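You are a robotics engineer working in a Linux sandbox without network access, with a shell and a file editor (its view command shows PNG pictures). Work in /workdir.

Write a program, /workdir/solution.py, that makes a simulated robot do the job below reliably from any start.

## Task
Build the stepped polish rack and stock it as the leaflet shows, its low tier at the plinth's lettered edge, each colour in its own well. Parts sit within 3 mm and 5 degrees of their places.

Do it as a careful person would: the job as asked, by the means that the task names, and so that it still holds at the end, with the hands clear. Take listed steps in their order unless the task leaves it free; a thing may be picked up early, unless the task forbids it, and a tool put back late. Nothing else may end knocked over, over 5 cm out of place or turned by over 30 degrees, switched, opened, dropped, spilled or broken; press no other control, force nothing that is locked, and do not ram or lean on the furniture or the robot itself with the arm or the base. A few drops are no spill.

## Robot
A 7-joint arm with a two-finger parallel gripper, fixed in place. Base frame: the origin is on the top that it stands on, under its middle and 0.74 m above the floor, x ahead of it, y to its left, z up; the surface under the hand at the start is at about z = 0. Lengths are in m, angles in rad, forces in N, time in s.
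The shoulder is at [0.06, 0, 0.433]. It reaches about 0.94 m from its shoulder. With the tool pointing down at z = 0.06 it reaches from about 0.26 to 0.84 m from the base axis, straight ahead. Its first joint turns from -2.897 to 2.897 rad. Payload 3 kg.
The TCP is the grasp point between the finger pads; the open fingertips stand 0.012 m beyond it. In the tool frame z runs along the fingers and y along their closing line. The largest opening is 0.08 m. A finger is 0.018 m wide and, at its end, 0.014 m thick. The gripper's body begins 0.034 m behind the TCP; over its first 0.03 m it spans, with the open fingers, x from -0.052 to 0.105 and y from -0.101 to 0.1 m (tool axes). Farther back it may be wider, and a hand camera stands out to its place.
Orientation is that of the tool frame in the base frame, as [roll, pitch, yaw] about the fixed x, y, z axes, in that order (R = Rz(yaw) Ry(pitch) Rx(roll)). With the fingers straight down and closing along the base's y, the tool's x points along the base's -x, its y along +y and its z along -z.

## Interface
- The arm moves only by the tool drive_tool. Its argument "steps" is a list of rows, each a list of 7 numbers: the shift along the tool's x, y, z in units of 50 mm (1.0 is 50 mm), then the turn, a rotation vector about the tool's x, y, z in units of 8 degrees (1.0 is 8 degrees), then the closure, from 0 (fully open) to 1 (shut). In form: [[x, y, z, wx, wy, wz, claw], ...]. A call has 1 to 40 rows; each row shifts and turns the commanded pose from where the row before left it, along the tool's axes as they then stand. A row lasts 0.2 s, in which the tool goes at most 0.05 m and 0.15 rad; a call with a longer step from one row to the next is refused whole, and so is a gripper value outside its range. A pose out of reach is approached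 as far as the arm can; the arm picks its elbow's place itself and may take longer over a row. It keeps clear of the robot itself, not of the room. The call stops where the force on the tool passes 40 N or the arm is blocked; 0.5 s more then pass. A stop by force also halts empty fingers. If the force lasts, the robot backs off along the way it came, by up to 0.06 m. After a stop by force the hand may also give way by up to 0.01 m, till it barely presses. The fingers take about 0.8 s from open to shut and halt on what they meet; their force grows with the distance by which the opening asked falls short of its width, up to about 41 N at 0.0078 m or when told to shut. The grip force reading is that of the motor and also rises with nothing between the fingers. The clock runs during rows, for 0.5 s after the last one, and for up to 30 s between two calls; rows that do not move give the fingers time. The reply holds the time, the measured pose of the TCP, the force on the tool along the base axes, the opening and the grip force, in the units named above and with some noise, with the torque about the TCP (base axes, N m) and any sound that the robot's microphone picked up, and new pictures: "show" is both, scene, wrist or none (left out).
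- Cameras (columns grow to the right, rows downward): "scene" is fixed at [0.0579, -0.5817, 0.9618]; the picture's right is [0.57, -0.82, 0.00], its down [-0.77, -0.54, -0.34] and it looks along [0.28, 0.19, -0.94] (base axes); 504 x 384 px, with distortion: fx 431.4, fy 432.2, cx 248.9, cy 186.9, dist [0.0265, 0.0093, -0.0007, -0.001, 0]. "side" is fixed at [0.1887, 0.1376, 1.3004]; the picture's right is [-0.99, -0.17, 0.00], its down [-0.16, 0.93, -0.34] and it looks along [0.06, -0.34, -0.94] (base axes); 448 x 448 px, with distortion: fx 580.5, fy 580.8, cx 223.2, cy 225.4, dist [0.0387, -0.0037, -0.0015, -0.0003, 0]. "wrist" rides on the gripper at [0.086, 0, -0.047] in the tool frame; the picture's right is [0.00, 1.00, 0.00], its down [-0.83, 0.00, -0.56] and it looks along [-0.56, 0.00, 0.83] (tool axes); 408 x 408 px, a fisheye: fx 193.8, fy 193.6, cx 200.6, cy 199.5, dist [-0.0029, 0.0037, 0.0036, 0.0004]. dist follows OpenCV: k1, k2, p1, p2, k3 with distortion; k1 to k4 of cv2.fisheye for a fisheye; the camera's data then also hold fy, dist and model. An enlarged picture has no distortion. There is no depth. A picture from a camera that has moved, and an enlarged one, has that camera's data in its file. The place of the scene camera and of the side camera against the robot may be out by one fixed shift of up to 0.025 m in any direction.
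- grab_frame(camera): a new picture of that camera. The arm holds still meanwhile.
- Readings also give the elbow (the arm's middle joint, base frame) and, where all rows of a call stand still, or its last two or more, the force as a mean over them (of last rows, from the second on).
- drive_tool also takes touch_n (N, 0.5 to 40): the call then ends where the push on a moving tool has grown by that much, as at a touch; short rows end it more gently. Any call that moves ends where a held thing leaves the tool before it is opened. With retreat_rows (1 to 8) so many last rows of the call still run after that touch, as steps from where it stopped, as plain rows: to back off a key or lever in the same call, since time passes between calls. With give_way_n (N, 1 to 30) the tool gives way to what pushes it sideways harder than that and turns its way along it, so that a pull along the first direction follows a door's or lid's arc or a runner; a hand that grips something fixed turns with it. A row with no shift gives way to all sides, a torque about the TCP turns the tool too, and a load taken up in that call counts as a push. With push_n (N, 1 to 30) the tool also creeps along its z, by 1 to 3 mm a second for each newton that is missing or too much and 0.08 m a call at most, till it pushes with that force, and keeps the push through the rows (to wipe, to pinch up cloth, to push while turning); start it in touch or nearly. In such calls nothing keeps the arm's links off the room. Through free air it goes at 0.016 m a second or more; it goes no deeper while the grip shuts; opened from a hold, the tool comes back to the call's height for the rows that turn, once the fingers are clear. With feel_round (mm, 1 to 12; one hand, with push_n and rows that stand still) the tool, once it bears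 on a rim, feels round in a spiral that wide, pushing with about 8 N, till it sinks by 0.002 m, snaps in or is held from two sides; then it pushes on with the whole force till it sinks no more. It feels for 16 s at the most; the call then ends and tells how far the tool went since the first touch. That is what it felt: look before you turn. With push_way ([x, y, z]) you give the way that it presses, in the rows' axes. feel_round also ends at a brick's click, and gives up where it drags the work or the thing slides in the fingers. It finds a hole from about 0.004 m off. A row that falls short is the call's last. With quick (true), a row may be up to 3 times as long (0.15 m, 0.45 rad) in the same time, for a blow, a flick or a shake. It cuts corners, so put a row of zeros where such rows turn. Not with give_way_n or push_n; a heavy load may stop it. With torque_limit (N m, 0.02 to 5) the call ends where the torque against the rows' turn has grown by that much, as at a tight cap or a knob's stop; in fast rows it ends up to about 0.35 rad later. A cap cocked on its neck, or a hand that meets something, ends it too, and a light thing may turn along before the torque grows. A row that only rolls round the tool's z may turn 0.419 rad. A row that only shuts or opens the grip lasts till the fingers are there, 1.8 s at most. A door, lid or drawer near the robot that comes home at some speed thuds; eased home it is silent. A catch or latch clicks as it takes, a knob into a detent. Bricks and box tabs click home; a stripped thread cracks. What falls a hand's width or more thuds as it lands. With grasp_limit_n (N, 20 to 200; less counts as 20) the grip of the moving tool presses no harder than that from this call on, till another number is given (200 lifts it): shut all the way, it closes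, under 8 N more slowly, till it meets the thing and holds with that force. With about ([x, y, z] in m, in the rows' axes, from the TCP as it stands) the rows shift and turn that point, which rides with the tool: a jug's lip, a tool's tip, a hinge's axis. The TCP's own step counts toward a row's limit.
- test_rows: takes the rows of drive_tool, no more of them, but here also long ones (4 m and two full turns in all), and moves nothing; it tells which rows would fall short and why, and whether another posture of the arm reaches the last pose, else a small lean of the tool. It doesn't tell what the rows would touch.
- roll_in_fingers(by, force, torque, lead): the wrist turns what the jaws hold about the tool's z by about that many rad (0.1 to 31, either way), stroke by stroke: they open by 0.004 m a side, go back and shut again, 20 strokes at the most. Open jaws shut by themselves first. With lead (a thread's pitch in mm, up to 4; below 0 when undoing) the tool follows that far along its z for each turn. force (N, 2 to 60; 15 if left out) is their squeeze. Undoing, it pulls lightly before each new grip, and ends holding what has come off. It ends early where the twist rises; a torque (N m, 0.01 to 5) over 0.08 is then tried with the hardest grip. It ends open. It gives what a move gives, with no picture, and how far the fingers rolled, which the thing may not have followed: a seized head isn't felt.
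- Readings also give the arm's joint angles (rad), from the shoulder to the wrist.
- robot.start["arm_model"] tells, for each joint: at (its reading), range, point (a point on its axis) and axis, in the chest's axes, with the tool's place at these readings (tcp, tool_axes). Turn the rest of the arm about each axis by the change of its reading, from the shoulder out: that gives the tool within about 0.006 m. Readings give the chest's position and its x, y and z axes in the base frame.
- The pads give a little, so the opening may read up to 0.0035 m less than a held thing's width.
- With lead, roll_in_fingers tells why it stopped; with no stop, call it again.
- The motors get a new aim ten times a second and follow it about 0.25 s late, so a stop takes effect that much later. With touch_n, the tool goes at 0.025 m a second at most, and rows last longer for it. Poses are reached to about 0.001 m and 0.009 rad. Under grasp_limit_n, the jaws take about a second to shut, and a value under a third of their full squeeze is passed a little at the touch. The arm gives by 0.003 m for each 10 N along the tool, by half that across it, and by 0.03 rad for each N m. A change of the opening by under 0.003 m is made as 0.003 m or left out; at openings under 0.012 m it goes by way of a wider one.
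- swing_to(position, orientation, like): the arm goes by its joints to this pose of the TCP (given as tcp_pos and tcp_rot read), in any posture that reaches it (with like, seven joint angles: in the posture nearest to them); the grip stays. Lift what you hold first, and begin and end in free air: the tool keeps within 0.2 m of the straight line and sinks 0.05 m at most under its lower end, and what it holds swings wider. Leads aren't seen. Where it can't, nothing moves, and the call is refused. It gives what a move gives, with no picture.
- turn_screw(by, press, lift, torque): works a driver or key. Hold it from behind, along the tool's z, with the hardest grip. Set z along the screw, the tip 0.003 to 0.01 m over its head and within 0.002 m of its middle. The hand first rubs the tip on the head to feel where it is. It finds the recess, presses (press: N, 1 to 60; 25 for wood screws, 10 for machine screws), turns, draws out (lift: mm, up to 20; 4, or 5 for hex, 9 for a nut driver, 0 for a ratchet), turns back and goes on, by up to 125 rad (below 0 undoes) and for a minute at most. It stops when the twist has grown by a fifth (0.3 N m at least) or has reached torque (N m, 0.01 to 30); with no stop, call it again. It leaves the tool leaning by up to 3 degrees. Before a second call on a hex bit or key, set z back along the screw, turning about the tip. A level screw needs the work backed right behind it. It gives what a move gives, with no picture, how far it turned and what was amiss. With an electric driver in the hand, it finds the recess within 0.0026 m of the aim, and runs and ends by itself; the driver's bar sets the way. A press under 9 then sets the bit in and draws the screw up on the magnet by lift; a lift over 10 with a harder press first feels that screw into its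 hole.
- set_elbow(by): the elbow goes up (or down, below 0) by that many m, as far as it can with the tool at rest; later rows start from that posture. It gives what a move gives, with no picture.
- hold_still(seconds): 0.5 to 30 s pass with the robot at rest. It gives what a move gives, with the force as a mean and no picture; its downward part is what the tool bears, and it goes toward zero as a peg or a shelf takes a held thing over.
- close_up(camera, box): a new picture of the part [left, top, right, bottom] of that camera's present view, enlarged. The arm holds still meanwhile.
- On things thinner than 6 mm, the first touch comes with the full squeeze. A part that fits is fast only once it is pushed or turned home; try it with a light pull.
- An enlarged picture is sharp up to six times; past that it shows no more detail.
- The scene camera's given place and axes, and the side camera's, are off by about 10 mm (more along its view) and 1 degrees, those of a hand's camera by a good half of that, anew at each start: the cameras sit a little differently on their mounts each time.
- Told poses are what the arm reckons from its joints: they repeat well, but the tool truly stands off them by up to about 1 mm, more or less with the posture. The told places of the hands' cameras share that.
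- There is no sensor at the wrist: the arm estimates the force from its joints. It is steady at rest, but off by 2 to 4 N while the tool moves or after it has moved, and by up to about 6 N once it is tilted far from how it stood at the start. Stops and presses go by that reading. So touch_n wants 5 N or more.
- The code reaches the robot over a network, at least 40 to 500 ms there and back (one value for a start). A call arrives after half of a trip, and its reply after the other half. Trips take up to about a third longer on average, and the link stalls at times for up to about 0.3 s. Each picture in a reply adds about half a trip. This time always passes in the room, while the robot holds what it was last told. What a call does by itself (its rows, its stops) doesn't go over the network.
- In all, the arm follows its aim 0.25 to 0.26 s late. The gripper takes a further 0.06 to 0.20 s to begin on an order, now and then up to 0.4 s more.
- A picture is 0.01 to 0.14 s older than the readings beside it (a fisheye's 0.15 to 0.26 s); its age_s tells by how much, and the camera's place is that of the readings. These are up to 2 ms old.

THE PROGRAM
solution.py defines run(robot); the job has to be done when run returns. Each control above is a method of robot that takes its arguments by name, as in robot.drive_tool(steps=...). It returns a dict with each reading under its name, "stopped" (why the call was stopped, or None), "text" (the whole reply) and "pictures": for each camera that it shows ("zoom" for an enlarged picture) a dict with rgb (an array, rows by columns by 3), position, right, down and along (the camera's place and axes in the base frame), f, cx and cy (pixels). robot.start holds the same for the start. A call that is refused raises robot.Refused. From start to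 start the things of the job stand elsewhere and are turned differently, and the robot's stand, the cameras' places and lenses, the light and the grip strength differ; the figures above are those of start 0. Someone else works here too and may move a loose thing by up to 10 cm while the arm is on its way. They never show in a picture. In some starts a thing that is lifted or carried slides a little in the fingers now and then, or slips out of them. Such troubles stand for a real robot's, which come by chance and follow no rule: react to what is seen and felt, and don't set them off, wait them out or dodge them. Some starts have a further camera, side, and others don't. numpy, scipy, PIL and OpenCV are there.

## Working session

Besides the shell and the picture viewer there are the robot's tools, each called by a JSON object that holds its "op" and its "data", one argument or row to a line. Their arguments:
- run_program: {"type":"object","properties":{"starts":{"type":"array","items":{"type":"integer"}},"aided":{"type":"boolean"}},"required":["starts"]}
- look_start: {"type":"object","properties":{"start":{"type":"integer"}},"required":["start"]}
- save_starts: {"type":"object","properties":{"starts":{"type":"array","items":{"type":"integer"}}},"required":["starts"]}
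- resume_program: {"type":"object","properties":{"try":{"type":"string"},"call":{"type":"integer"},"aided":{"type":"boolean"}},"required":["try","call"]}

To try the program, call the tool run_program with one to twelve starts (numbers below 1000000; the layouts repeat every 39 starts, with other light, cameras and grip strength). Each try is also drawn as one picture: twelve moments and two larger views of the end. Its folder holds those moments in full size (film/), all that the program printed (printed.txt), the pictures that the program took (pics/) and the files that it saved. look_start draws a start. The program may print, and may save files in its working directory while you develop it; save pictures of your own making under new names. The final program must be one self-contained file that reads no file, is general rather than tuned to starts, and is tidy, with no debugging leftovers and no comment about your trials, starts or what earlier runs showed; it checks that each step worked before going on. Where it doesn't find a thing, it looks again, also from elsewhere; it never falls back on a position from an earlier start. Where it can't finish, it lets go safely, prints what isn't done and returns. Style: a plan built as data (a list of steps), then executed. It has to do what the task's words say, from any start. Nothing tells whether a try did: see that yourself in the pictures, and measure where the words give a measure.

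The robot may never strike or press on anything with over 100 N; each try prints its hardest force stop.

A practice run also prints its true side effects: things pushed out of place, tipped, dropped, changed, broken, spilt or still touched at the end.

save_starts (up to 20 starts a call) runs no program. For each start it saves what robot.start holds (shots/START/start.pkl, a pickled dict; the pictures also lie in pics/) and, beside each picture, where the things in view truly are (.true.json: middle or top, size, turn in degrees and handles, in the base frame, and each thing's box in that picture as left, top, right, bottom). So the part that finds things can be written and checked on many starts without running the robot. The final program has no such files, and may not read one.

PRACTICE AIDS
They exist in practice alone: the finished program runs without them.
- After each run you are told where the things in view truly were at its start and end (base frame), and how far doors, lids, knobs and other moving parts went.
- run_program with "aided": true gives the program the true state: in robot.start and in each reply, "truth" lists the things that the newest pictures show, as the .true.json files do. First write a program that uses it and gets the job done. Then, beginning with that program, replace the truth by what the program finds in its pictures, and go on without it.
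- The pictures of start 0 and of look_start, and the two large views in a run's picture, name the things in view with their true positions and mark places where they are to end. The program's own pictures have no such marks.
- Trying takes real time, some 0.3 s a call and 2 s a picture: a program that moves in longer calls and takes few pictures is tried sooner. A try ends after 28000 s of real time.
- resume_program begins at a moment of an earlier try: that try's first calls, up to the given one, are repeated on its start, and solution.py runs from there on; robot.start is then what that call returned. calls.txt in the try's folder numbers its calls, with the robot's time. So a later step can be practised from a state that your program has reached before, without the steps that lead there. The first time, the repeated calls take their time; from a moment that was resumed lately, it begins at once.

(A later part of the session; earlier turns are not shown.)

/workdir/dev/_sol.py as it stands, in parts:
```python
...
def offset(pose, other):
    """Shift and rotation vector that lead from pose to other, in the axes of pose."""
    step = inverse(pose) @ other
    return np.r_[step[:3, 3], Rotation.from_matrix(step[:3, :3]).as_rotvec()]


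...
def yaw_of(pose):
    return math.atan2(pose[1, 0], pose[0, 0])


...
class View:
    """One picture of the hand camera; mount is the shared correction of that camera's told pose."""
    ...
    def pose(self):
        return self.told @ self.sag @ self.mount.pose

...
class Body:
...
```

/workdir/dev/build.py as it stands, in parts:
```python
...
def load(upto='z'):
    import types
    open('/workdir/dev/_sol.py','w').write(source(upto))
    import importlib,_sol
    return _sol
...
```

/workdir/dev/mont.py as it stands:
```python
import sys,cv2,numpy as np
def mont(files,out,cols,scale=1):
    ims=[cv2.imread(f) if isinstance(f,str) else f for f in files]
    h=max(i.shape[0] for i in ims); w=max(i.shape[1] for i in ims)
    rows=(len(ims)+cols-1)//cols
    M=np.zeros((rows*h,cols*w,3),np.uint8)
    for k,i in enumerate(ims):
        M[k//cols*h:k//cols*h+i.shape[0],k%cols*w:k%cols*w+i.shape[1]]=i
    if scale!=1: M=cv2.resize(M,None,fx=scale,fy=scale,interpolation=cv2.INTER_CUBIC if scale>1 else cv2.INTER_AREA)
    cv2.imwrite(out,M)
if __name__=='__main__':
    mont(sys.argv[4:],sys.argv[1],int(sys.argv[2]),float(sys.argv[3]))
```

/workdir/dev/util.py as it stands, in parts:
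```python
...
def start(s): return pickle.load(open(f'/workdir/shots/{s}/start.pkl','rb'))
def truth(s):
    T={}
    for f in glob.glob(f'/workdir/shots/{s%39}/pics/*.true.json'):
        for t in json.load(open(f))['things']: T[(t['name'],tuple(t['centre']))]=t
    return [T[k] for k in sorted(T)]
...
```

```bash
cd /workdir && cat dev/dims.py dev/util.py dev/build.py dev/x0.py solution.py; cat shots/0/pics/*wrist*.true.json 2>/dev/null | head -c 3000; ls shots/0 shots/0/pics
```

```text
import sys; sys.path.insert(0,'/workdir/dev')
import build; build.load('c')
from _sol import *; import _sol
from util import loadpic,glob,save; from mont import mont
D=dict(px=106,py=86,pz=19,sx=85,sw=5.5,sl=75.5, tx=100,ty=23.5,tz=15,hx=85,hy=0,hr=3.5,rx=70,ry=-15.5,rr=2.95,wx=47,wy=4,wr=14.6,
  s0=33,s1=68,s2=103,st=5,bev=0.7,pr=3,ph=11,py0=50,sy=75,sy1=25,lr=2.5,lx=70,lz=34.5,br=14,bz0=3,bz1=36,cr=7.5,cz=68,dr=5.8)
def shapes(D):
    d=type('d',(),{k:v*MM for k,v in D.items()})
    P=Shape('plinth'); P.solids=[box((-d.px,d.px),(-d.py,d.py),(0,d.pz))]
    P.rectangle((-d.px,d.px),(-d.py,d.py),d.pz,0,weight=0.5)
    for s in (1,-1): P.rectangle((s*d.sx-d.sw,s*d.sx+d.sw),(-d.sl,d.sl),d.pz,-1)
    T=Shape('tier'); T.solids=[box((-d.tx,d.tx),(-d.ty,d.ty),(0,d.tz))]
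    T.rectangle((-d.tx,d.tx),(-d.ty,d.ty),d.tz,1)
    for s in (1,-1):
        T.ring((s*d.hx,d.hy,d.tz),d.hr,16,-1); T.ring((s*d.rx,d.ry,d.tz),d.rr,16,-1)
    for k in (-1,0,1): T.ring((k*d.wx,d.wy,d.tz),d.wr,32,-1)
    S=Shape('side'); ys=[-d.sy,-d.sy1,d.sy1,d.sy]; zs=[0,d.s0,d.s1,d.s2]
    A=np.array
    for k in range(3):
        S.solids.append(box((-d.st,d.st),(ys[k],d.sy),(0,zs[k+1])))
        for s in (1,-1):
            S.bevel(A([s*d.st,ys[k]+.002,zs[k+1]]),A([s*d.st,ys[k]+.048,zs[k+1]]),EX*s,EZ,d.bev)
            S.bevel(A([s*d.st,ys[k],max(zs[k],.012)+.002]),A([s*d.st,ys[k],zs[k]+.03]),EX*s,-EY,d.bev)
        S.bevel(A([-.004,ys[k],zs[k+1]]),A([.004,ys[k],zs[k+1]]),EZ,-EY,d.bev,spacing=.0015)
        S.tube((0,(k-1)*d.py0,zs[k+1]+.001),(0,(k-1)*d.py0,zs[k+1]+.01),d.pr,spacing=.0015,tinted=1)
    for s in (1,-1): S.bevel(A([s*d.st,d.sy,.004]),A([s*d.st,d.sy,.1]),EX*s,EY,d.bev)
    S.bevel(A([-.004,d.sy,d.s2]),A([.004,d.sy,d.s2]),EZ,EY,d.bev,spacing=.0015)
    R=Shape('rail'); R.tube((-.063,0,d.lz),(.063,0,d.lz),d.lr,tinted=1)
    for s in (1,-1): R.tube((s*d.lx,0,.012),(s*d.lx,0,.028),d.lr,spacing=.0015,tinted=1)
    B=Shape('bottle'); B.tube((0,0,.004),(0,0,.034),d.br); B.tube((0,0,.044),(0,0,.066),d.cr); B.ring((0,0,d.cz),d.dr,24)
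    return dict(plinth=P,tier=T,side=S,rail=R,bottle=B)
def draw(v,bodies,scene,k=2):
    im=cv2.resize(v.rgb,None,fx=k,fy=k,interpolation=cv2.INTER_CUBIC)
    for b in bodies:
        e=trace(v,b,scene,1*MM)
        if e is None: continue
        for a,m,c,s in zip(e['at'],e['miss'],e['clear'],e['scale']):
            ok=c>0.15 and abs(m)<max(.0003,.5/s)
            cv2.circle(im,tuple(int(x) for x in ((a+.5)*k-.5)*16),14,(0,255,0) if ok else (255,0,255),-1,cv2.LINE_AA,4)
    return im[:,:,::-1]
if __name__=='__main__':
    np.set_printoptions(precision=2,suppress=True,linewidth=200)
    mount=Body(None,np.eye(4))
    fs=[f for f in sorted(glob.glob('/workdir/runs/006_start0/pics/*.png')) if '000_' not in f]
    V=[View(loadpic(f),0.08,mount) for f in fs]
    S=shapes(D)
    B=[Body(S['plinth'],level(.336,-.3205,0,80*DEG))]+[Body(S['tier'],level(x,y,.008,-92.4*DEG)) for x,y in ((.191,-.036),(.265,-.039),(.339,-.043))]+[Body(S['side'],level(x,y,.008,177.6*DEG)) for x,y in ((.393,-.045),(.443,-.047))]
    B+=[Body(S['rail'],level(x,-.58,.008,-90*DEG)) for x in (.38,.415,.45)]+[Body(S['bottle'],level(x,y,.008,0)) for x,y in ((.323,-.58),(.323,-.646))]
    F=[Freedom([b],b.pose,spread((2,2,.2),(.05,.05,1))) for b in B]
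    fit(F[:4],V,B,(8,8,6,4,3,2,1.5,1),mount)
    print(offset(np.eye(4),mount.pose)*1000)
    fit(F,V,B,(3,2,1.5,1,1,.7),mount)
    print(offset(np.eye(4),mount.pose)*1000)
    for b in B: print(b.shape.name,b.place*1000,yaw_of(b.pose)/DEG,b.support,b.evidence)
    for v,f in zip(V,fs):
        if v.bend is not None: print(f[-13:],offset(np.eye(4),v.sag)*1000)
    mont([draw(V[i],B,B) for i in (6,11,12,13,18,26)],'/workdir/view/a.png',3,0.8)
import numpy as np, cv2, json, pickle, glob, os
np.set_printoptions(precision=4,suppress=True,linewidth=200)
def loadpic(path):
    d=json.load(open(path[:-4]+'.json'))
    d={k:(np.array(v,float) if isinstance(v,list) else v) for k,v in d.items()}
    d['rgb']=cv2.imread(path)[:,:,::-1].copy()
    return d
def start(s): return pickle.load(open(f'/workdir/shots/{s}/start.pkl','rb'))
def truth(s):
    T={}
    for f in glob.glob(f'/workdir/shots/{s%39}/pics/*.true.json'):
        for t in json.load(open(f))['things']: T[(t['name'],tuple(t['centre']))]=t
    return [T[k] for k in sorted(T)]
def proj(p,X):
    X=np.atleast_2d(X).astype(float)
    R=np.array([p['right'],p['down'],p['along']]); c=(X-p['position'])@R.T
    fy=p.get('fy',p['f']); m=p.get('model')
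    if m=='fisheye':
        r=np.hypot(c[:,0],c[:,1])+1e-12; t=np.arctan2(r,c[:,2]); k=p['dist']
        td=t*(1+k[0]*t**2+k[1]*t**4+k[2]*t**6+k[3]*t**8); x,y=c[:,0]/r*td,c[:,1]/r*td
    else:
        x,y=c[:,0]/c[:,2],c[:,1]/c[:,2]
        if m=='radial':
            k=p['dist']; r2=x*x+y*y; g=1+k[0]*r2+k[1]*r2**2+k[4]*r2**3
            x,y=x*g+2*k[2]*x*y+k[3]*(r2+2*x*x),y*g+k[2]*(r2+2*y*y)+2*k[3]*x*y
    return np.c_[p['f']*x+p['cx'],fy*y+p['cy']]
def ray(p,uv):
    uv=np.atleast_2d(uv).astype(float)
    fy=p.get('fy',p['f']); m=p.get('model')
    x=(uv[:,0]-p['cx'])/p['f']; y=(uv[:,1]-p['cy'])/fy
    if m=='fisheye':
        td=np.hypot(x,y)+1e-12; t=td.copy(); k=p['dist']
        for _ in range(8): t=td/(1+k[0]*t**2+k[1]*t**4+k[2]*t**6+k[3]*t**8)
        c=np.c_[x/td*np.sin(t),y/td*np.sin(t),np.cos(t)]
    else:
        if m=='radial':
            q=cv2.undistortPoints(np.c_[x,y][:,None],np.eye(3),np.array(p['dist']))[:,0]; x,y=q[:,0],q[:,1]
        c=np.c_[x,y,np.ones_like(x)]; c/=np.linalg.norm(c,axis=1)[:,None]
    return c@np.array([p['right'],p['down'],p['along']])
def onz(p,uv,z):
    d=ray(p,uv); return p['position']+d*((z-p['position'][2])/d[:,2])[:,None]
def ortho(p,x0,x1,y0,y1,z,res):
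    xs=np.arange(x1,x0,-res); ys=np.arange(y1,y0,-res)
    X,Y=np.meshgrid(xs,ys,indexing='ij')
    uv=proj(p,np.c_[X.ravel(),Y.ravel(),np.full(X.size,z)]).astype(np.float32)
    return cv2.remap(p['rgb'],uv[:,0].reshape(X.shape),uv[:,1].reshape(X.shape),cv2.INTER_CUBIC)
def grid(im,x0,x1,y0,y1,res,step):
    im=im.copy()
    for x in np.arange(np.ceil(x0/step)*step,x1,step):
        r=int(round((x1-x)/res)); cv2.line(im,(0,r),(im.shape[1],r),(255,255,0),1); cv2.putText(im,f'{x:.2f}',(0,r-2),0,0.4,(255,0,255))
    for y in np.arange(np.ceil(y0/step)*step,y1,step):
        c=int(round((y1-y)/res)); cv2.line(im,(c,0),(c,im.shape[0]),(255,255,0),1); cv2.putText(im,f'{y:.2f}',(c+2,10),0,0.4,(255,0,255))
    return im
def save(path,rgb): cv2.imwrite(path,rgb[:,:,::-1])
import glob,sys
def source(upto='z'):
    return ''.join(open(f).read() for f in sorted(glob.glob('/workdir/src/*.py')) if f.split('/')[-1][0]<=upto)
def load(upto='z'):
    import types
    open('/workdir/dev/_sol.py','w').write(source(upto))
    import importlib,_sol
    return _sol
if __name__=='__main__':
    open('/workdir/solution.py','w').write(source())
import numpy as np, math
from scipy.spatial.transform import Rotation as Rot
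np.set_printoptions(precision=4,suppress=True,linewidth=200)
def pose(r):
    T=np.eye(4); T[:3,:3]=Rot.from_euler('xyz',r['tcp_rot']).as_matrix(); T[:3,3]=r['tcp_pos']; return T
def down(p,cam_az,pitch=0,roll=0):
    # tool x (camera side) points along azimuth cam_az (deg)
    T=np.eye(4); T[:3,:3]=(Rot.from_euler('z',cam_az,degrees=True)*Rot.from_euler('x',180,degrees=True)*Rot.from_euler('y',pitch,degrees=True)*Rot.from_euler('x',roll,degrees=True)).as_matrix(); T[:3,3]=p; return T
def rows(A,B,claw,step=0.045,turn=0.14):
    d=B[:3,3]-A[:3,3]; w=Rot.from_matrix(A[:3,:3].T@B[:3,:3]).as_rotvec()
    n=max(1,math.ceil(np.linalg.norm(d)/step),math.ceil(np.linalg.norm(w)/turn))
    out=[]
    for k in range(n):
        R=A[:3,:3]@Rot.from_rotvec(w*k/n).as_matrix()
        out.append([*(R.T@d/n/0.05),*(np.degrees(w/n)/8),claw])
    return [[float(v) for v in r] for r in out]
class X:
    def __init__(s,robot): s.r=robot; s.last=robot.start; s.claw=0
    def go(s,B,show='none',**kw):
        r=s.r.drive_tool(steps=rows(pose(s.last),B,s.claw),show=show,**kw); s.last=r
        E=np.linalg.inv(B)@pose(r)
        print('go',r['clock'],'err',(pose(r)[:3,3]-B[:3,3])*1000,Rot.from_matrix(E[:3,:3]).as_rotvec()*1000,r['stopped'],r['joint angles'],r['force']); return r
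    def swing(s,B,like=None):
        kw={} if like is None else {'like':[float(v) for v in like]}
        r=s.r.swing_to(position=[float(v) for v in B[:3,3]],orientation=[float(v) for v in Rot.from_matrix(B[:3,:3]).as_euler('xyz')],**kw); s.last=r
        E=np.linalg.inv(B)@pose(r)
        print('swing',r['clock'],'err',(pose(r)[:3,3]-B[:3,3])*1000,Rot.from_matrix(E[:3,:3]).as_rotvec()*1000,r['stopped'],r['joint angles'],r['force']); return r
import sys; sys.path.insert(0,'/workdir/dev')
import build; build.load('e')
from _sol import *
from x0 import rows,pose
np.set_printoptions(precision=2,suppress=True,linewidth=200)
M=Body(None,np.eye(4))
def run(robot):
    W=Solids([(np.eye(4),STAND+TABLE)])
    def swing(T):
        P=postures(T); c=strain(P)+100*np.maximum(0,.015-arm_gap(P,W)); q=P[c.argmin()]
        r=robot.swing_to(position=T[:3,3].tolist(),orientation=Rotation.from_matrix(T[:3,:3]).as_euler('xyz').tolist(),like=q.tolist())
        print('swing',r['clock'],r['stopped'],q,np.array(r['joint angles'])-q,offset(T,pose(r))*1000); return r
    def cam(T,tag):
        p=robot.close_up(camera='wrist',box=[190,190,200,200])['pictures']['zoom']; print('  cam',tag,offset(T,View(p,.08,M).tool)*1000)
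    def drive(rw,T,tag,**kw):
        r=robot.drive_tool(steps=rw,**kw); print('  drive',tag,r['clock'],offset(T,pose(r))*1000,r['force'],np.array(r['joint angles']),r['stopped']); return r
    Z=[[0,0,0,0,0,0,0]]
    for T in (aim((.33,-.32,.2),math.pi),aim((.33,-.32,.2),1.0,.1,.2)):
        swing(T); cam(T,'after swing')
        for i in range(2):
            r=robot.hold_still(seconds=0.5); print('  hold',offset(T,pose(r))*1000,r['force']); cam(T,'held')
        drive(Z*2,T,'zero'); cam(T,'zero')
        drive(Z*2,T,'zero'); cam(T,'zero')
        B=T@shift(0,0,.1); drive(rows(T,B,0),B,'down'); cam(B,'down'); robot.hold_still(seconds=1); cam(B,'held')
        for six in ([.0003,0,0,0,0,0],[0,.0003,0,0,0,0],[0,0,0,0,0,.003],[0,0,0,0,0,-.003],[0,0,0,0,.003,0],[-.0003,-.0003,0,0,0,0]):
            C=B@nudge(np.array(six)); drive(rows(B,C,0)+Z,C,str(six)); cam(C,''); B=C
        C=B@shift(0,0,.02); drive(rows(B,C,0,.005),C,'touch',touch_n=6); cam(C,'')
        B=T; drive(rows(C,B,0),B,'up'); cam(B,'')
{"time_s": 0.0, "things": [{"name": "rack plinth", "centre": [0.336, -0.321, 0.01], "size": [0.212, 0.172, 0.019], "yaw": 80.0, "tilt": 0, "foot_top_z": [0.0, 0.019], "box": [13, -1, 173, 150]}, {"name": "stepped side", "centre": [0.393, -0.045, 0.066], "size": [0.01, 0.15, 0.116], "yaw": 178.0, "tilt": 0, "foot_top_z": [0.008, 0.124], "box": [224, 92, 322, 117]}, {"name": "stepped side", "centre": [0.443, -0.047, 0.066], "size": [0.01, 0.15, 0.116], "yaw": 178.0, "tilt": 0, "foot_top_z": [0.008, 0.124], "box": [221, 122, 316, 156]}, {"name": "rack tier", "centre": [0.191, -0.036, 0.016], "size": [0.2, 0.047, 0.015], "yaw": -92.0, "tilt": 0, "foot_top_z": [0.008, 0.023], "box": [212, -22, 348, 25]}, {"name": "guard rail", "centre": [0.38, -0.58, 0.026], "size": [0.145, 0.005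, 0.037], "yaw": -90.0, "tilt": 0, "foot_top_z": [0.008, 0.045], "box": [-16, 117, 24, 137]}, {"name": "gel polish", "centre": [0.113, -0.644, 0.034], "size": [0.028, 0.028, 0.068], "yaw": -50.0, "tilt": 0, "foot_top_z": [0.0, 0.068]}, {"name": "gel polish", "centre": [0.323, -0.646, 0.042], "size": [0.028, 0.028, 0.068], "yaw": -90.0, "tilt": 0, "foot_top_z": [0.008, 0.076], "box": [-11, 106, -6, 115]}, {"name": "gel polish", "centre": [0.255, -0.515, 0.042], "size": [0.028, 0.028, 0.068], "yaw": 93.0, "tilt": 0, "foot_top_z": [0.008, 0.076], "box": [1, 44, 29, 77]}, {"name": "rack tier", "centre": [0.265, -0.039, 0.016], "size": [0.2, 0.047, 0.015], "yaw": -92.0, "tilt": 0, "foot_top_z": [0.008, 0.023], "box": [209, -1, 350, 63]}, {"name": "guard rail", "centre": [0.415, -0.58, 0.026], "size": [0.145, 0.005, 0.037], "yaw": -90.0, "tilt": 0, "foot_top_z": [0.008, 0.045], "box": [-12, 134, 28, 150]}, {"name": "gel polish", "centre": [0.265, -0.646, 0.042], "size": [0.028, 0.028, 0.068], "yaw": -90.0, "tilt": 0, "foot_top_z": [0.008, 0.076]}, {"name": "gel polish", "centre": [0.079, -0.515, 0.034], "size": [0.028, 0.028, 0.068], "yaw": -29.0, "tilt": 0, "foot_top_z": [0.0, 0.068]}, {"name": "gel polish", "centre": [0.323, -0.58, 0.042], "size": [0.028, 0.028, 0.068], "yaw": -90.0, "tilt": 0, "foot_top_z": [0.008, 0.076], "box": [-11, 88, 10, 115]}, {"name": "rack tier", "centre": [0.339, -0.043, 0.016], "size": [0.2, 0.047, 0.015], "yaw": -92.0, "tilt": 0, "foot_top_z": [0.008, 0.023], "box": [208, 44, 341, 100]}, {"name": "guard rail", "centre": [0.45, -0.58, 0.026], "size": [0.145, 0.005, 0.037], "yaw": -90.0, "tilt": 0, "foot_top_z": [0.008, 0.045], "box": [-7, 150, 32, 163]}, {"name": "gel polish", "centre": [0.238, -0.573, 0.042], "size": [0.028, 0.028, 0.068], "yaw":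 47.0, "tilt": 0, "foot_top_z": [0.008, 0.076]}]}shots/0:
pics
start.pkl

shots/0/pics:
000_scene.json
000_scene.png
000_scene.true.json
000_side.json
000_side.png
000_side.true.json
000_wrist.json
000_wrist.png
000_wrist.true.json
```

View /workdir/start0/pics/000_scene.png

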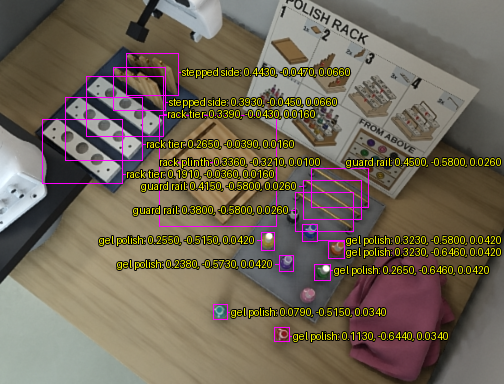

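```bash
cd /workdir && cat runs/006_start0/calls.txt | cut -c1-170 | head -50; ls runs/006_start0/pics runs/005_start0/pics | grep png | tr '\n' ' '; python3 - <<'E'
import sys; sys.path.insert(0,'dev')
from util import *
for s in range(39):
    T=truth(s)
    pl=[t for t in T if t['name']=='rack plinth'][0]
    ti=[t for t in T if t['name']=='rack tier']
    si=[t for t in T if t['name']=='stepped side']
    ra=[t for t in T if t['name']=='guard rail']
    bo=[t for t in T if t['name']=='gel polish']
    f=lambda t:'(%d,%d,%d)'%(t['centre'][0]*1000,t['centre'][1]*1000,t['yaw'])
    print(s,'P',f(pl),'T',f(ti[0]) if ti else None,len(ti),'S',f(si[-1]) if si else None,'R',f(ra[0]) if ra else None,'B',' '.join('(%d,%d%s)'%(t['centre'][0]*1000,t['centre'][1]*1000,'L' if t['tilt']>20 else '') for t in bo))
E
```

```text
1 3.4 s swing_to
2 4.6 s hold_still
3 4.8 s grab_frame
4 5.2 s close_up
5 5.5 s close_up
6 5.8 s close_up
7 7.3 s swing_to
8 8.5 s hold_still
9 9.0 s grab_frame
10 9.3 s close_up
11 13.8 s swing_to
12 15.0 s hold_still
13 15.3 s grab_frame
14 15.7 s close_up
15 16.1 s close_up
16 16.4 s close_up
17 18.1 s swing_to
18 19.3 s hold_still
19 19.6 s grab_frame
20 24.3 s swing_to
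21 25.6 s hold_still
22 25.8 s grab_frame
23 26.1 s close_up
24 26.5 s close_up
25 26.8 s close_up
26 27.1 s close_up
27 30.4 s swing_to
28 31.6 s hold_still
29 31.9 s grab_frame
30 32.2 s close_up
31 32.5 s close_up
32 32.9 s close_up
33 36.3 s swing_to
34 37.6 s hold_still
35 37.8 s grab_frame
36 38.1 s close_up
37 38.4 s close_up
38 38.8 s close_up
39 41.0 s swing_to
40 42.3 s hold_still
41 42.5 s grab_frame
42 45.2 s swing_to
43 46.5 s hold_still
44 46.8 s grab_frame
45 47.1 s close_up
46 47.4 s close_up
47 47.7 s close_up
48 50.2 s swing_to
49 51.4 s hold_still
50 51.6 s grab_frame
000_scene.png 000_side.png 000_wrist.png 001_wrist.png 003_wrist.png 006_wrist.png 008_wrist.png 011_wrist.png 012_zoom.png 013_zoom.png 014_zoom.png 015_zoom.png 016_zoom.png 017_zoom.png 000_scene.png 000_side.png 000_wrist.png 003_wrist.png 004_zoom.png 006_zoom.png 007_zoom.png 010_wrist.png 011_zoom.png 015_wrist.png 016_zoom.png 017_zoom.png 018_zoom.png 022_wrist.png 026_wrist.png 027_zoom.png 028_zoom.png 029_zoom.png 030_zoom.png 034_wrist.png 035_zoom.png 036_zoom.png 037_zoom.png 041_wrist.png 042_zoom.png 043_zoom.png 044_zoom.png 047_wrist.png 051_wrist.png 052_zoom.png 053_zoom.png 054_zoom.png 058_wrist.png 059_zoom.png 060_zoom.png 061_zoom.png 0 P (336,-321,80) T (191,-36,-92) 3 S (443,-47,178) R (380,-580,-90) B (79,-515) (113,-644) (238,-573) (255,-515) (265,-646) (323,-646) (323,-580)
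1 P (312,-124,-86) T (198,206,-104) 3 S (442,143,166) R (380,-380,-90) B (109,-318) (207,-380) (238,-326) (265,-446) (265,-380) (323,-427) (323,-380)
2 P (326,-374,-9) T (190,-95,-89) 3 S (442,-90,-179) R (380,-630,-90) B (90,-562) (152,-616) (232,-566) (265,-696) (265,-630) (323,-696) (323,-630)
3 P (335,-233,-81) T (188,52,-90) 3 S (440,54,-180) R (383,-484,-88) B (69,-509) (196,-458) (266,-422) (269,-488) (271,-554) (329,-552) (329,-469)
4 P (326,-209,75) T (203,60,-90) 3 S (455,60,-180) R (387,-491,-91) B (135,-465) (215,-422) (231,-484) (253,-561) (273,-423) (298,-556) (356,-498)
5 P (327,-317,-144) T (203,-40,-90) 3 S (455,-40,180) R (380,-580,-90) B (128,-544) (207,-514) (253,-658) (257,-585) (265,-514) (323,-646) (323,-580)
6 P (305,-4,-94) T (189,273,-95) 3 S (440,250,175) R (382,-272,-88) B (124,-250) (194,-250) (255,-303) (258,-228) (270,-342) (326,-274) (347,-329)
7 P (354,-279,80) T (200,23,-96) 3 S (450,-3,174) R (384,-534,-88) B (209,-474) (211,-540) (261,-594) (267,-472) (269,-538) (315,-605) (327,-536)
8 P (326,-123,-89) T (185,177,-97) 3 S (435,148,173) R (380,-380,-90) B (194,-372) (207,-314) (265,-446) (265,-380) (265,-314) (319,-362) (321,-472)
9 P (339,-200,-164) T (200,58,-90) 3 S (452,60,-180) R (382,-464,-90) B (62,-427) (110,-429L) (242,-408) (255,-466) (268,-531) (320,-514) (325,-464)
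10 P (248,222,-48) T (-38,321,-47) 3 S (147,492,-137) R (456,66,-41) B (281,-129) (342,-64) (354,-10) (391,-35) (418,23) (429,-64) (468,-21)
11 P (323,-127,-170) T (193,138,-84) 3 S (444,163,-174) R (380,-380,-90) B (207,-380) (207,-314) (265,-446) (265,-380) (265,-314) (323,-380) (337,-466)
12 P (333,-359,-90) T (203,-90,-90) 3 S (455,-90,-180) R (380,-630,-90) B (115,-589) (207,-564) (265,-696) (265,-564) (276,-619) (323,-696) (323,-630)
13 P (306,-321,-85) T (192,-53,-87) 3 S (443,-38,-177) R (380,-580,-90) B (87,-501) (207,-514) (265,-646) (265,-580) (265,-514) (341,-653) (345,-565)
14 P (361,-115,172) T (203,153,-89) 3 S (455,158,-179) R (380,-380,-90) B (99,-337) (189,-327) (232,-471) (265,-314) (276,-387) (310,-471) (336,-405)
15 P (334,-280,160) T (203,10,-90) 3 S (455,10,-180) R (380,-530,-90) B (207,-530) (207,-464) (248,-622) (265,-530) (265,-464) (323,-530) (334,-613)
16 P (316,-379,-86) T (202,-85,-94) 3 S (453,-102,176) R (380,-630,-90) B (92,-561) (207,-564) (265,-696) (265,-630) (272,-551) (310,-666) (346,-718)
17 P (343,-126,36) T (182,172,-95) 3 S (434,150,175) R (380,-380,-90) B (126,-327) (207,-380) (265,-446) (265,-380) (265,-314) (311,-462) (323,-380)
18 P (343,-369,3) T (194,-62,-100) 3 S (442,-104,170) R (380,-630,-90) B (109,-623) (137,-552) (233,-686) (261,-578) (265,-630) (323,-696) (323,-630)
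19 P (317,-313,-102) T (203,-40,-90) 3 S (455,-40,-180) R (374,-574,-87) B (114,-518) (199,-516) (224,-575) (254,-622) (256,-513) (284,-668) (340,-571)
20 P (346,-107,-24) T (203,160,-90) 3 S (455,160,-180) R (380,-380,-90) B (78,-356) (207,-314) (258,-298) (260,-350) (265,-446) (323,-380) (331,-471)
21 P (264,235,166) T (-55,327,-48) 3 S (131,497,-138) R (467,71,-45) B (252,-105) (339,36) (382,-72) (385,-11) (432,-57) (453,5) (504,-11)
22 P (354,-260,-10) T (203,10,-90) 3 S (455,10,180) R (380,-530,-90) B (62,-481) (224,-467) (265,-596) (265,-530) (276,-455) (323,-596) (323,-551)
23 P (320,-120,157) T (182,170,-95) 3 S (433,149,175) R (380,-380,-90) B (91,-368) (188,-310) (255,-467) (255,-330) (265,-380) (323,-446) (340,-403)
24 P (315,-15,-90) T (193,275,-98) 3 S (443,239,172) R (380,-280,-90) B (109,-237) (213,-267) (265,-346) (265,-214) (269,-272) (317,-364) (323,-280)
25 P (335,-369,-83) T (203,-90,-90) 3 S (455,-90,-180) R (380,-630,-90) B (93,-580) (207,-564) (256,-575) (265,-696) (275,-629) (323,-696) (323,-630)
26 P (345,-211,-159) T (203,60,-90) 3 S (455,60,-180) R (380,-480,-90) B (78,-448) (141,-402) (225,-425) (265,-480) (270,-531) (330,-447) (343,-525)
27 P (322,-107,-88) T (186,145,-88) 3 S (438,153,-178) R (380,-380,-90) B (48,-372) (121,-337) (237,-440) (237,-358) (265,-314) (300,-459) (323,-380)
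28 P (279,227,-52) T (-39,324,-45) 3 S (141,501,-135) R (468,61,-42) B (248,-89) (323,-172) (343,19) (392,-25) (431,18) (441,-69) (480,-26)
29 P (355,-131,20) T (191,151,-89) 3 S (443,156,-179) R (380,-380,-90) B (107,-373) (110,-286L) (246,-318) (258,-471) (265,-380) (323,-446) (323,-380)
30 P (270,218,139) T (-45,310,-44) 3 S (129,492,-134) R (467,71,-45) B (250,-96L) (327,-2) (344,-52) (385,-11) (432,-57) (443,32) (473,-16)
31 P (327,-293,-89) T (194,8,-93) 3 S (445,-6,177) R (380,-530,-90) B (41,-527) (142,-477) (234,-577) (265,-530) (265,-464) (323,-530) (324,-620)
32 P (340,-293,-90) T (197,-29,-93) 3 S (449,-44,177) R (380,-580,-90) B (74,-499) (189,-513) (222,-651) (265,-580) (265,-514) (323,-646) (323,-580)
33 P (318,-261,-95) T (192,-2,-88) 3 S (444,5,-178) R (380,-530,-90) B (125,-463) (207,-530) (233,-621) (265,-543) (265,-464) (323,-596) (323,-530)
34 P (322,-252,-91) T (203,1,-91) 3 S (455,-4,179) R (384,-547,-91) B (197,-563) (212,-477) (257,-464) (261,-534) (267,-610) (325,-612) (327,-546)
35 P (333,-22,-92) T (189,235,-85) 3 S (440,259,-175) R (380,-280,-90) B (130,-280) (215,-309) (265,-346) (265,-280) (265,-214) (323,-346) (343,-292)
36 P (364,-234,92) T (197,68,-92) 3 S (449,59,178) R (380,-480,-90) B (120,-400) (207,-480) (265,-546) (265,-414) (275,-474) (322,-471) (323,-546)
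37 P (329,-225,-84) T (187,64,-92) 3 S (439,57,178) R (380,-480,-90) B (69,-412) (195,-399) (244,-552) (265,-414) (276,-463) (323,-546) (323,-480)
38 P (310,-359,-94) T (190,-80,-92) 3 S (442,-90,178) R (380,-630,-90) B (74,-571) (207,-564) (223,-622) (265,-696) (265,-564) (323,-696) (323,-630)
```

```bash
cd /workdir && P=runs/006_start0/pics && python3 dev/mont.py view/a.png 4 1.0 $P/003_wrist.png $P/004_zoom.png $P/015_wrist.png $P/016_zoom.png $P/026_wrist.png $P/027_zoom.png $P/034_wrist.png $P/035_zoom.png $P/041_wrist.png $P/042_zoom.png $P/051_wrist.png $P/052_zoom.png; cat runs/006_start0/printed.txt | cut -c1-150 | head -20
```

```text
swing 3.4 err [ 0.4 -0.2  0.6] [ 3.5866 -4.0054 -2.9928] None [0.586, 1.211, -1.187, 2.285, 1.525, 1.056, 1.524] [0.0, 0.1, 0.0]
swing 7.3 err [-0.1  0.1 -0.4] [ 0.5927  0.0659 -0.    ] None [0.593, 1.384, -1.234, 2.098, 1.206, 1.243, 1.798] [-1.1, 0.9, -1.4]
swing 13.8 err [0.3 0.1 0.2] [ 4.5541 -3.5428 -5.503 ] None [-0.468, 0.48, -0.314, 2.531, 0.086, 0.276, -0.846] [0.7, -0.1, -0.6]
swing 18.1 err [ 0.   0.5 -0.5] [-0.4069 -2.0001  0.4069] None [-0.656, 0.028, -0.033, 2.801, 0.009, 0.312, -0.698] [-1.4, 0.2, -0.6]
swing 24.3 err [21.2 -1.2 27.8] [ -6.9639 -37.9341 -19.7155] the arm was blocked (upper arm on something outside); the commanded pose is now the measu
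swing 30.4 err [-20.7   2.3  12.1] [ -29.0585   -6.8231 -884.3439] the arm was blocked (upper arm on something outside); the commanded pose is now the
swing 36.3 err [-0.4  0.6  0.4] [4.5927 0.0005 0.2037] None [-0.435, 0.101, 0.281, 2.862, -0.152, 0.18, -1.578] [0.0, 0.4, -1.2]
swing 41.0 err [-0.2 -0.1 -0.1] [-5.5911 -2.0044  1.5871] None [-0.609, 0.028, -0.08, 2.8, 0.021, 0.318, -0.707] [1.1, -0.5, 1.0]
swing 45.2 err [-0.4  0.2  0. ] [1.5927 0.0014 1.7963] None [-0.731, 0.824, -0.311, 1.742, 0.384, 0.637, 0.312] [-0.5, -0.2, 0.1]
swing 50.2 err [-0.4 -0.3  0.2] [ 3.5919 -1.0029 -1.5909] None [-1.415, 0.869, 0.417, 1.663, -0.492, 0.712, -0.754] [0.3, 0.9, -0.7]
```

View /workdir/view/a.png

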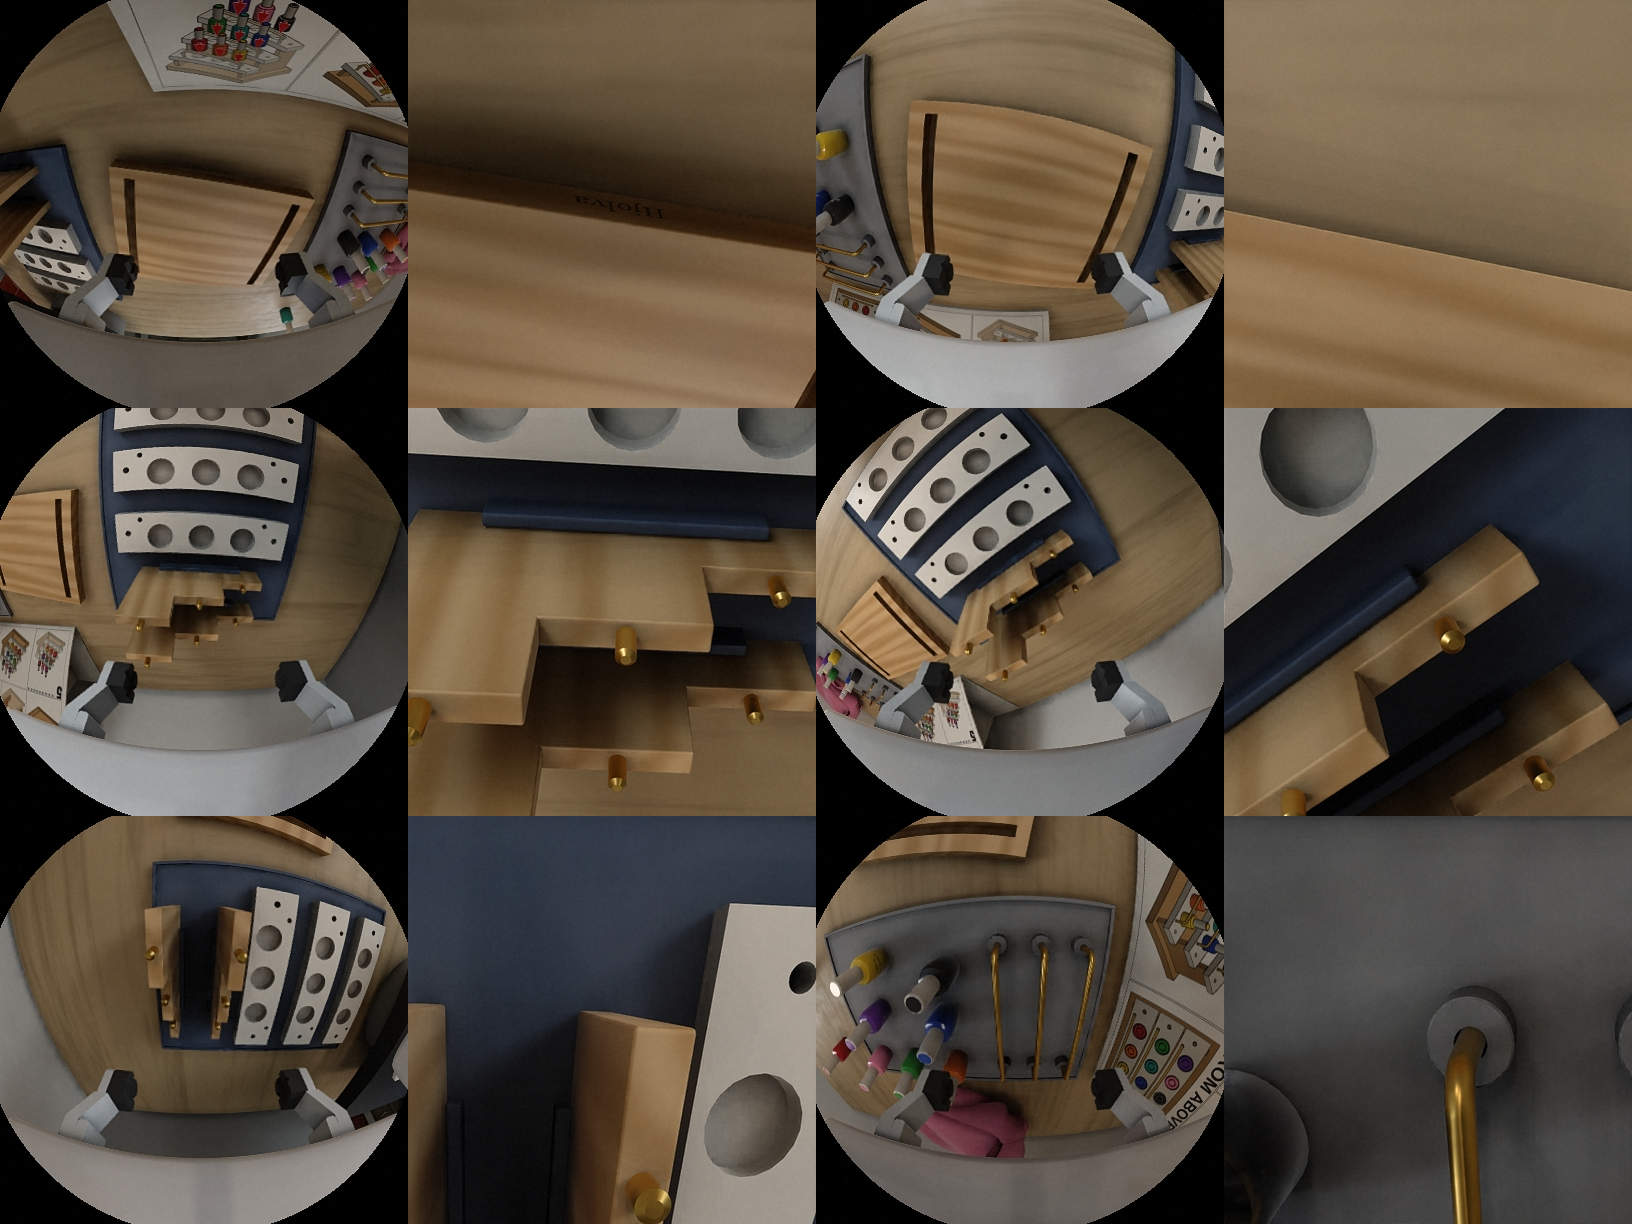

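```bash
cd /workdir && python3 - <<'E'
import sys; sys.path.insert(0,'dev')
import build; build.load('e')
from _sol import *
from util import start
from x0 import pose
np.set_printoptions(precision=3,suppress=True,linewidth=200)
O=[];C=[];P=[]
for s in range(40):
    r=start(s); v=View(r['pictures']['wrist'],.08,Body(None,np.eye(4)))
    O.append(offset(pose(r),v.tool)*1000); C.append(r['chest position']); P.append(list(r['tcp_pos'])+[yaw_of(pose(r))]+list(r['joint angles']))
O=np.array(O);print(O.mean(0),O.std(0),np.abs(O).max(0)); print(np.min(C,0),np.max(C,0)); print(np.min(P,0),np.max(P,0)); print(r.keys())
print(np.array(P)[[1,2,6,10,21,28,30]])
E
sed -n 1,12p runs/007_start39/printed.txt | cut -c1-200
```

```text
[-0.016  0.002 -0.073  0.036 -0.358 -0.163] [0.168 0.221 0.198 1.102 1.028 1.092] [0.407 0.48  0.499 2.866 3.106 2.565]
[-0.    -0.     0.433] [0.    0.    0.433]
[-0.058 -0.544  0.243 -3.141 -1.838 -0.44  -1.058  2.213 -0.309  0.501 -1.838] [0.553 0.414 0.349 3.141 0.941 0.182 0.084 2.752 0.019 0.843 0.976]
dict_keys(['stopped', 'text', 'clock', 'tcp_pos', 'tcp_rot', 'force', 'ft_torque', 'gripper_width', 'gripper_force', 'joint angles', 'elbow', 'chest position', 'chest axes', 'pictures', 'arm_model'])
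[[ 0.444 -0.183  0.323 -3.136  0.295 -0.269 -0.754  2.595 -0.271  0.763 -0.248]
 [ 0.435 -0.159  0.249 -3.14  -0.382 -0.063 -0.019  2.705 -0.002  0.501 -0.4  ]
 [ 0.469 -0.124  0.279  3.141  0.731 -0.175 -1.058  2.623 -0.264  0.623 -0.103]
 [ 0.448  0.016  0.327  3.14   0.003 -0.323  0.04   2.712  0.019  0.752  0.03 ]
 [ 0.5   -0.002  0.328  3.141 -0.017 -0.168  0.014  2.555  0.003  0.752 -0.005]
 [ 0.513  0.073  0.301 -3.141  0.124 -0.058  0.037  2.513  0.003  0.686  0.157]
 [ 0.345  0.414  0.253  3.138  0.941  0.159  0.028  2.389 -0.007  0.595  0.976]]
swing 2.5 None [-0.86  0.12 -0.01  2.67  0.    0.36 -0.87] [-0.02 -0.    0.02  0.   -0.01  0.    0.01] [ 0.    0.3   0.3   0.59  2.   -1.59]
  cam after swing [ 0.42  0.45  0.02  0.8   0.28 -2.22]
  hold [ 0.2  -0.1   0.1   0.59 -0.   -1.59] [-0.9, 1.0, -0.1]
  cam held [ 0.5   0.35  0.    0.8   0.03 -2.22]
  hold [ 0.2  -0.1   0.1   0.59 -0.   -1.59] [-1.0, 0.9, -0.2]
  cam held [ 0.5   0.35 -0.    0.8  -0.   -2.22]
  drive zero 7.7 [ 0.3  -0.1   0.1   0.59 -0.   -1.59] [-1.0, 1.0, -0.2] [-0.89  0.12  0.02  2.67 -0.01  0.36 -0.87] None
  cam zero [ 0.51  0.36  0.    0.76  0.06 -2.25]
  drive zero 9.5 [ 0.3  -0.1   0.1   0.59 -0.   -1.59] [-1.0, 1.0, -0.2] [-0.89  0.12  0.02  2.67 -0.01  0.36 -0.87] None
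  cam zero [ 0.51  0.35  0.    0.8   0.06 -2.22]
  drive down 11.4 [-0.5   0.1  -0.3   0.59  2.   -1.59] [0.5, 0.4, 1.2] [-0.87  0.45  0.    2.59 -0.01  0.1  -0.86] None
  cam down [-0.41  0.35 -0.43  0.8  -0.28 -2.22]
```

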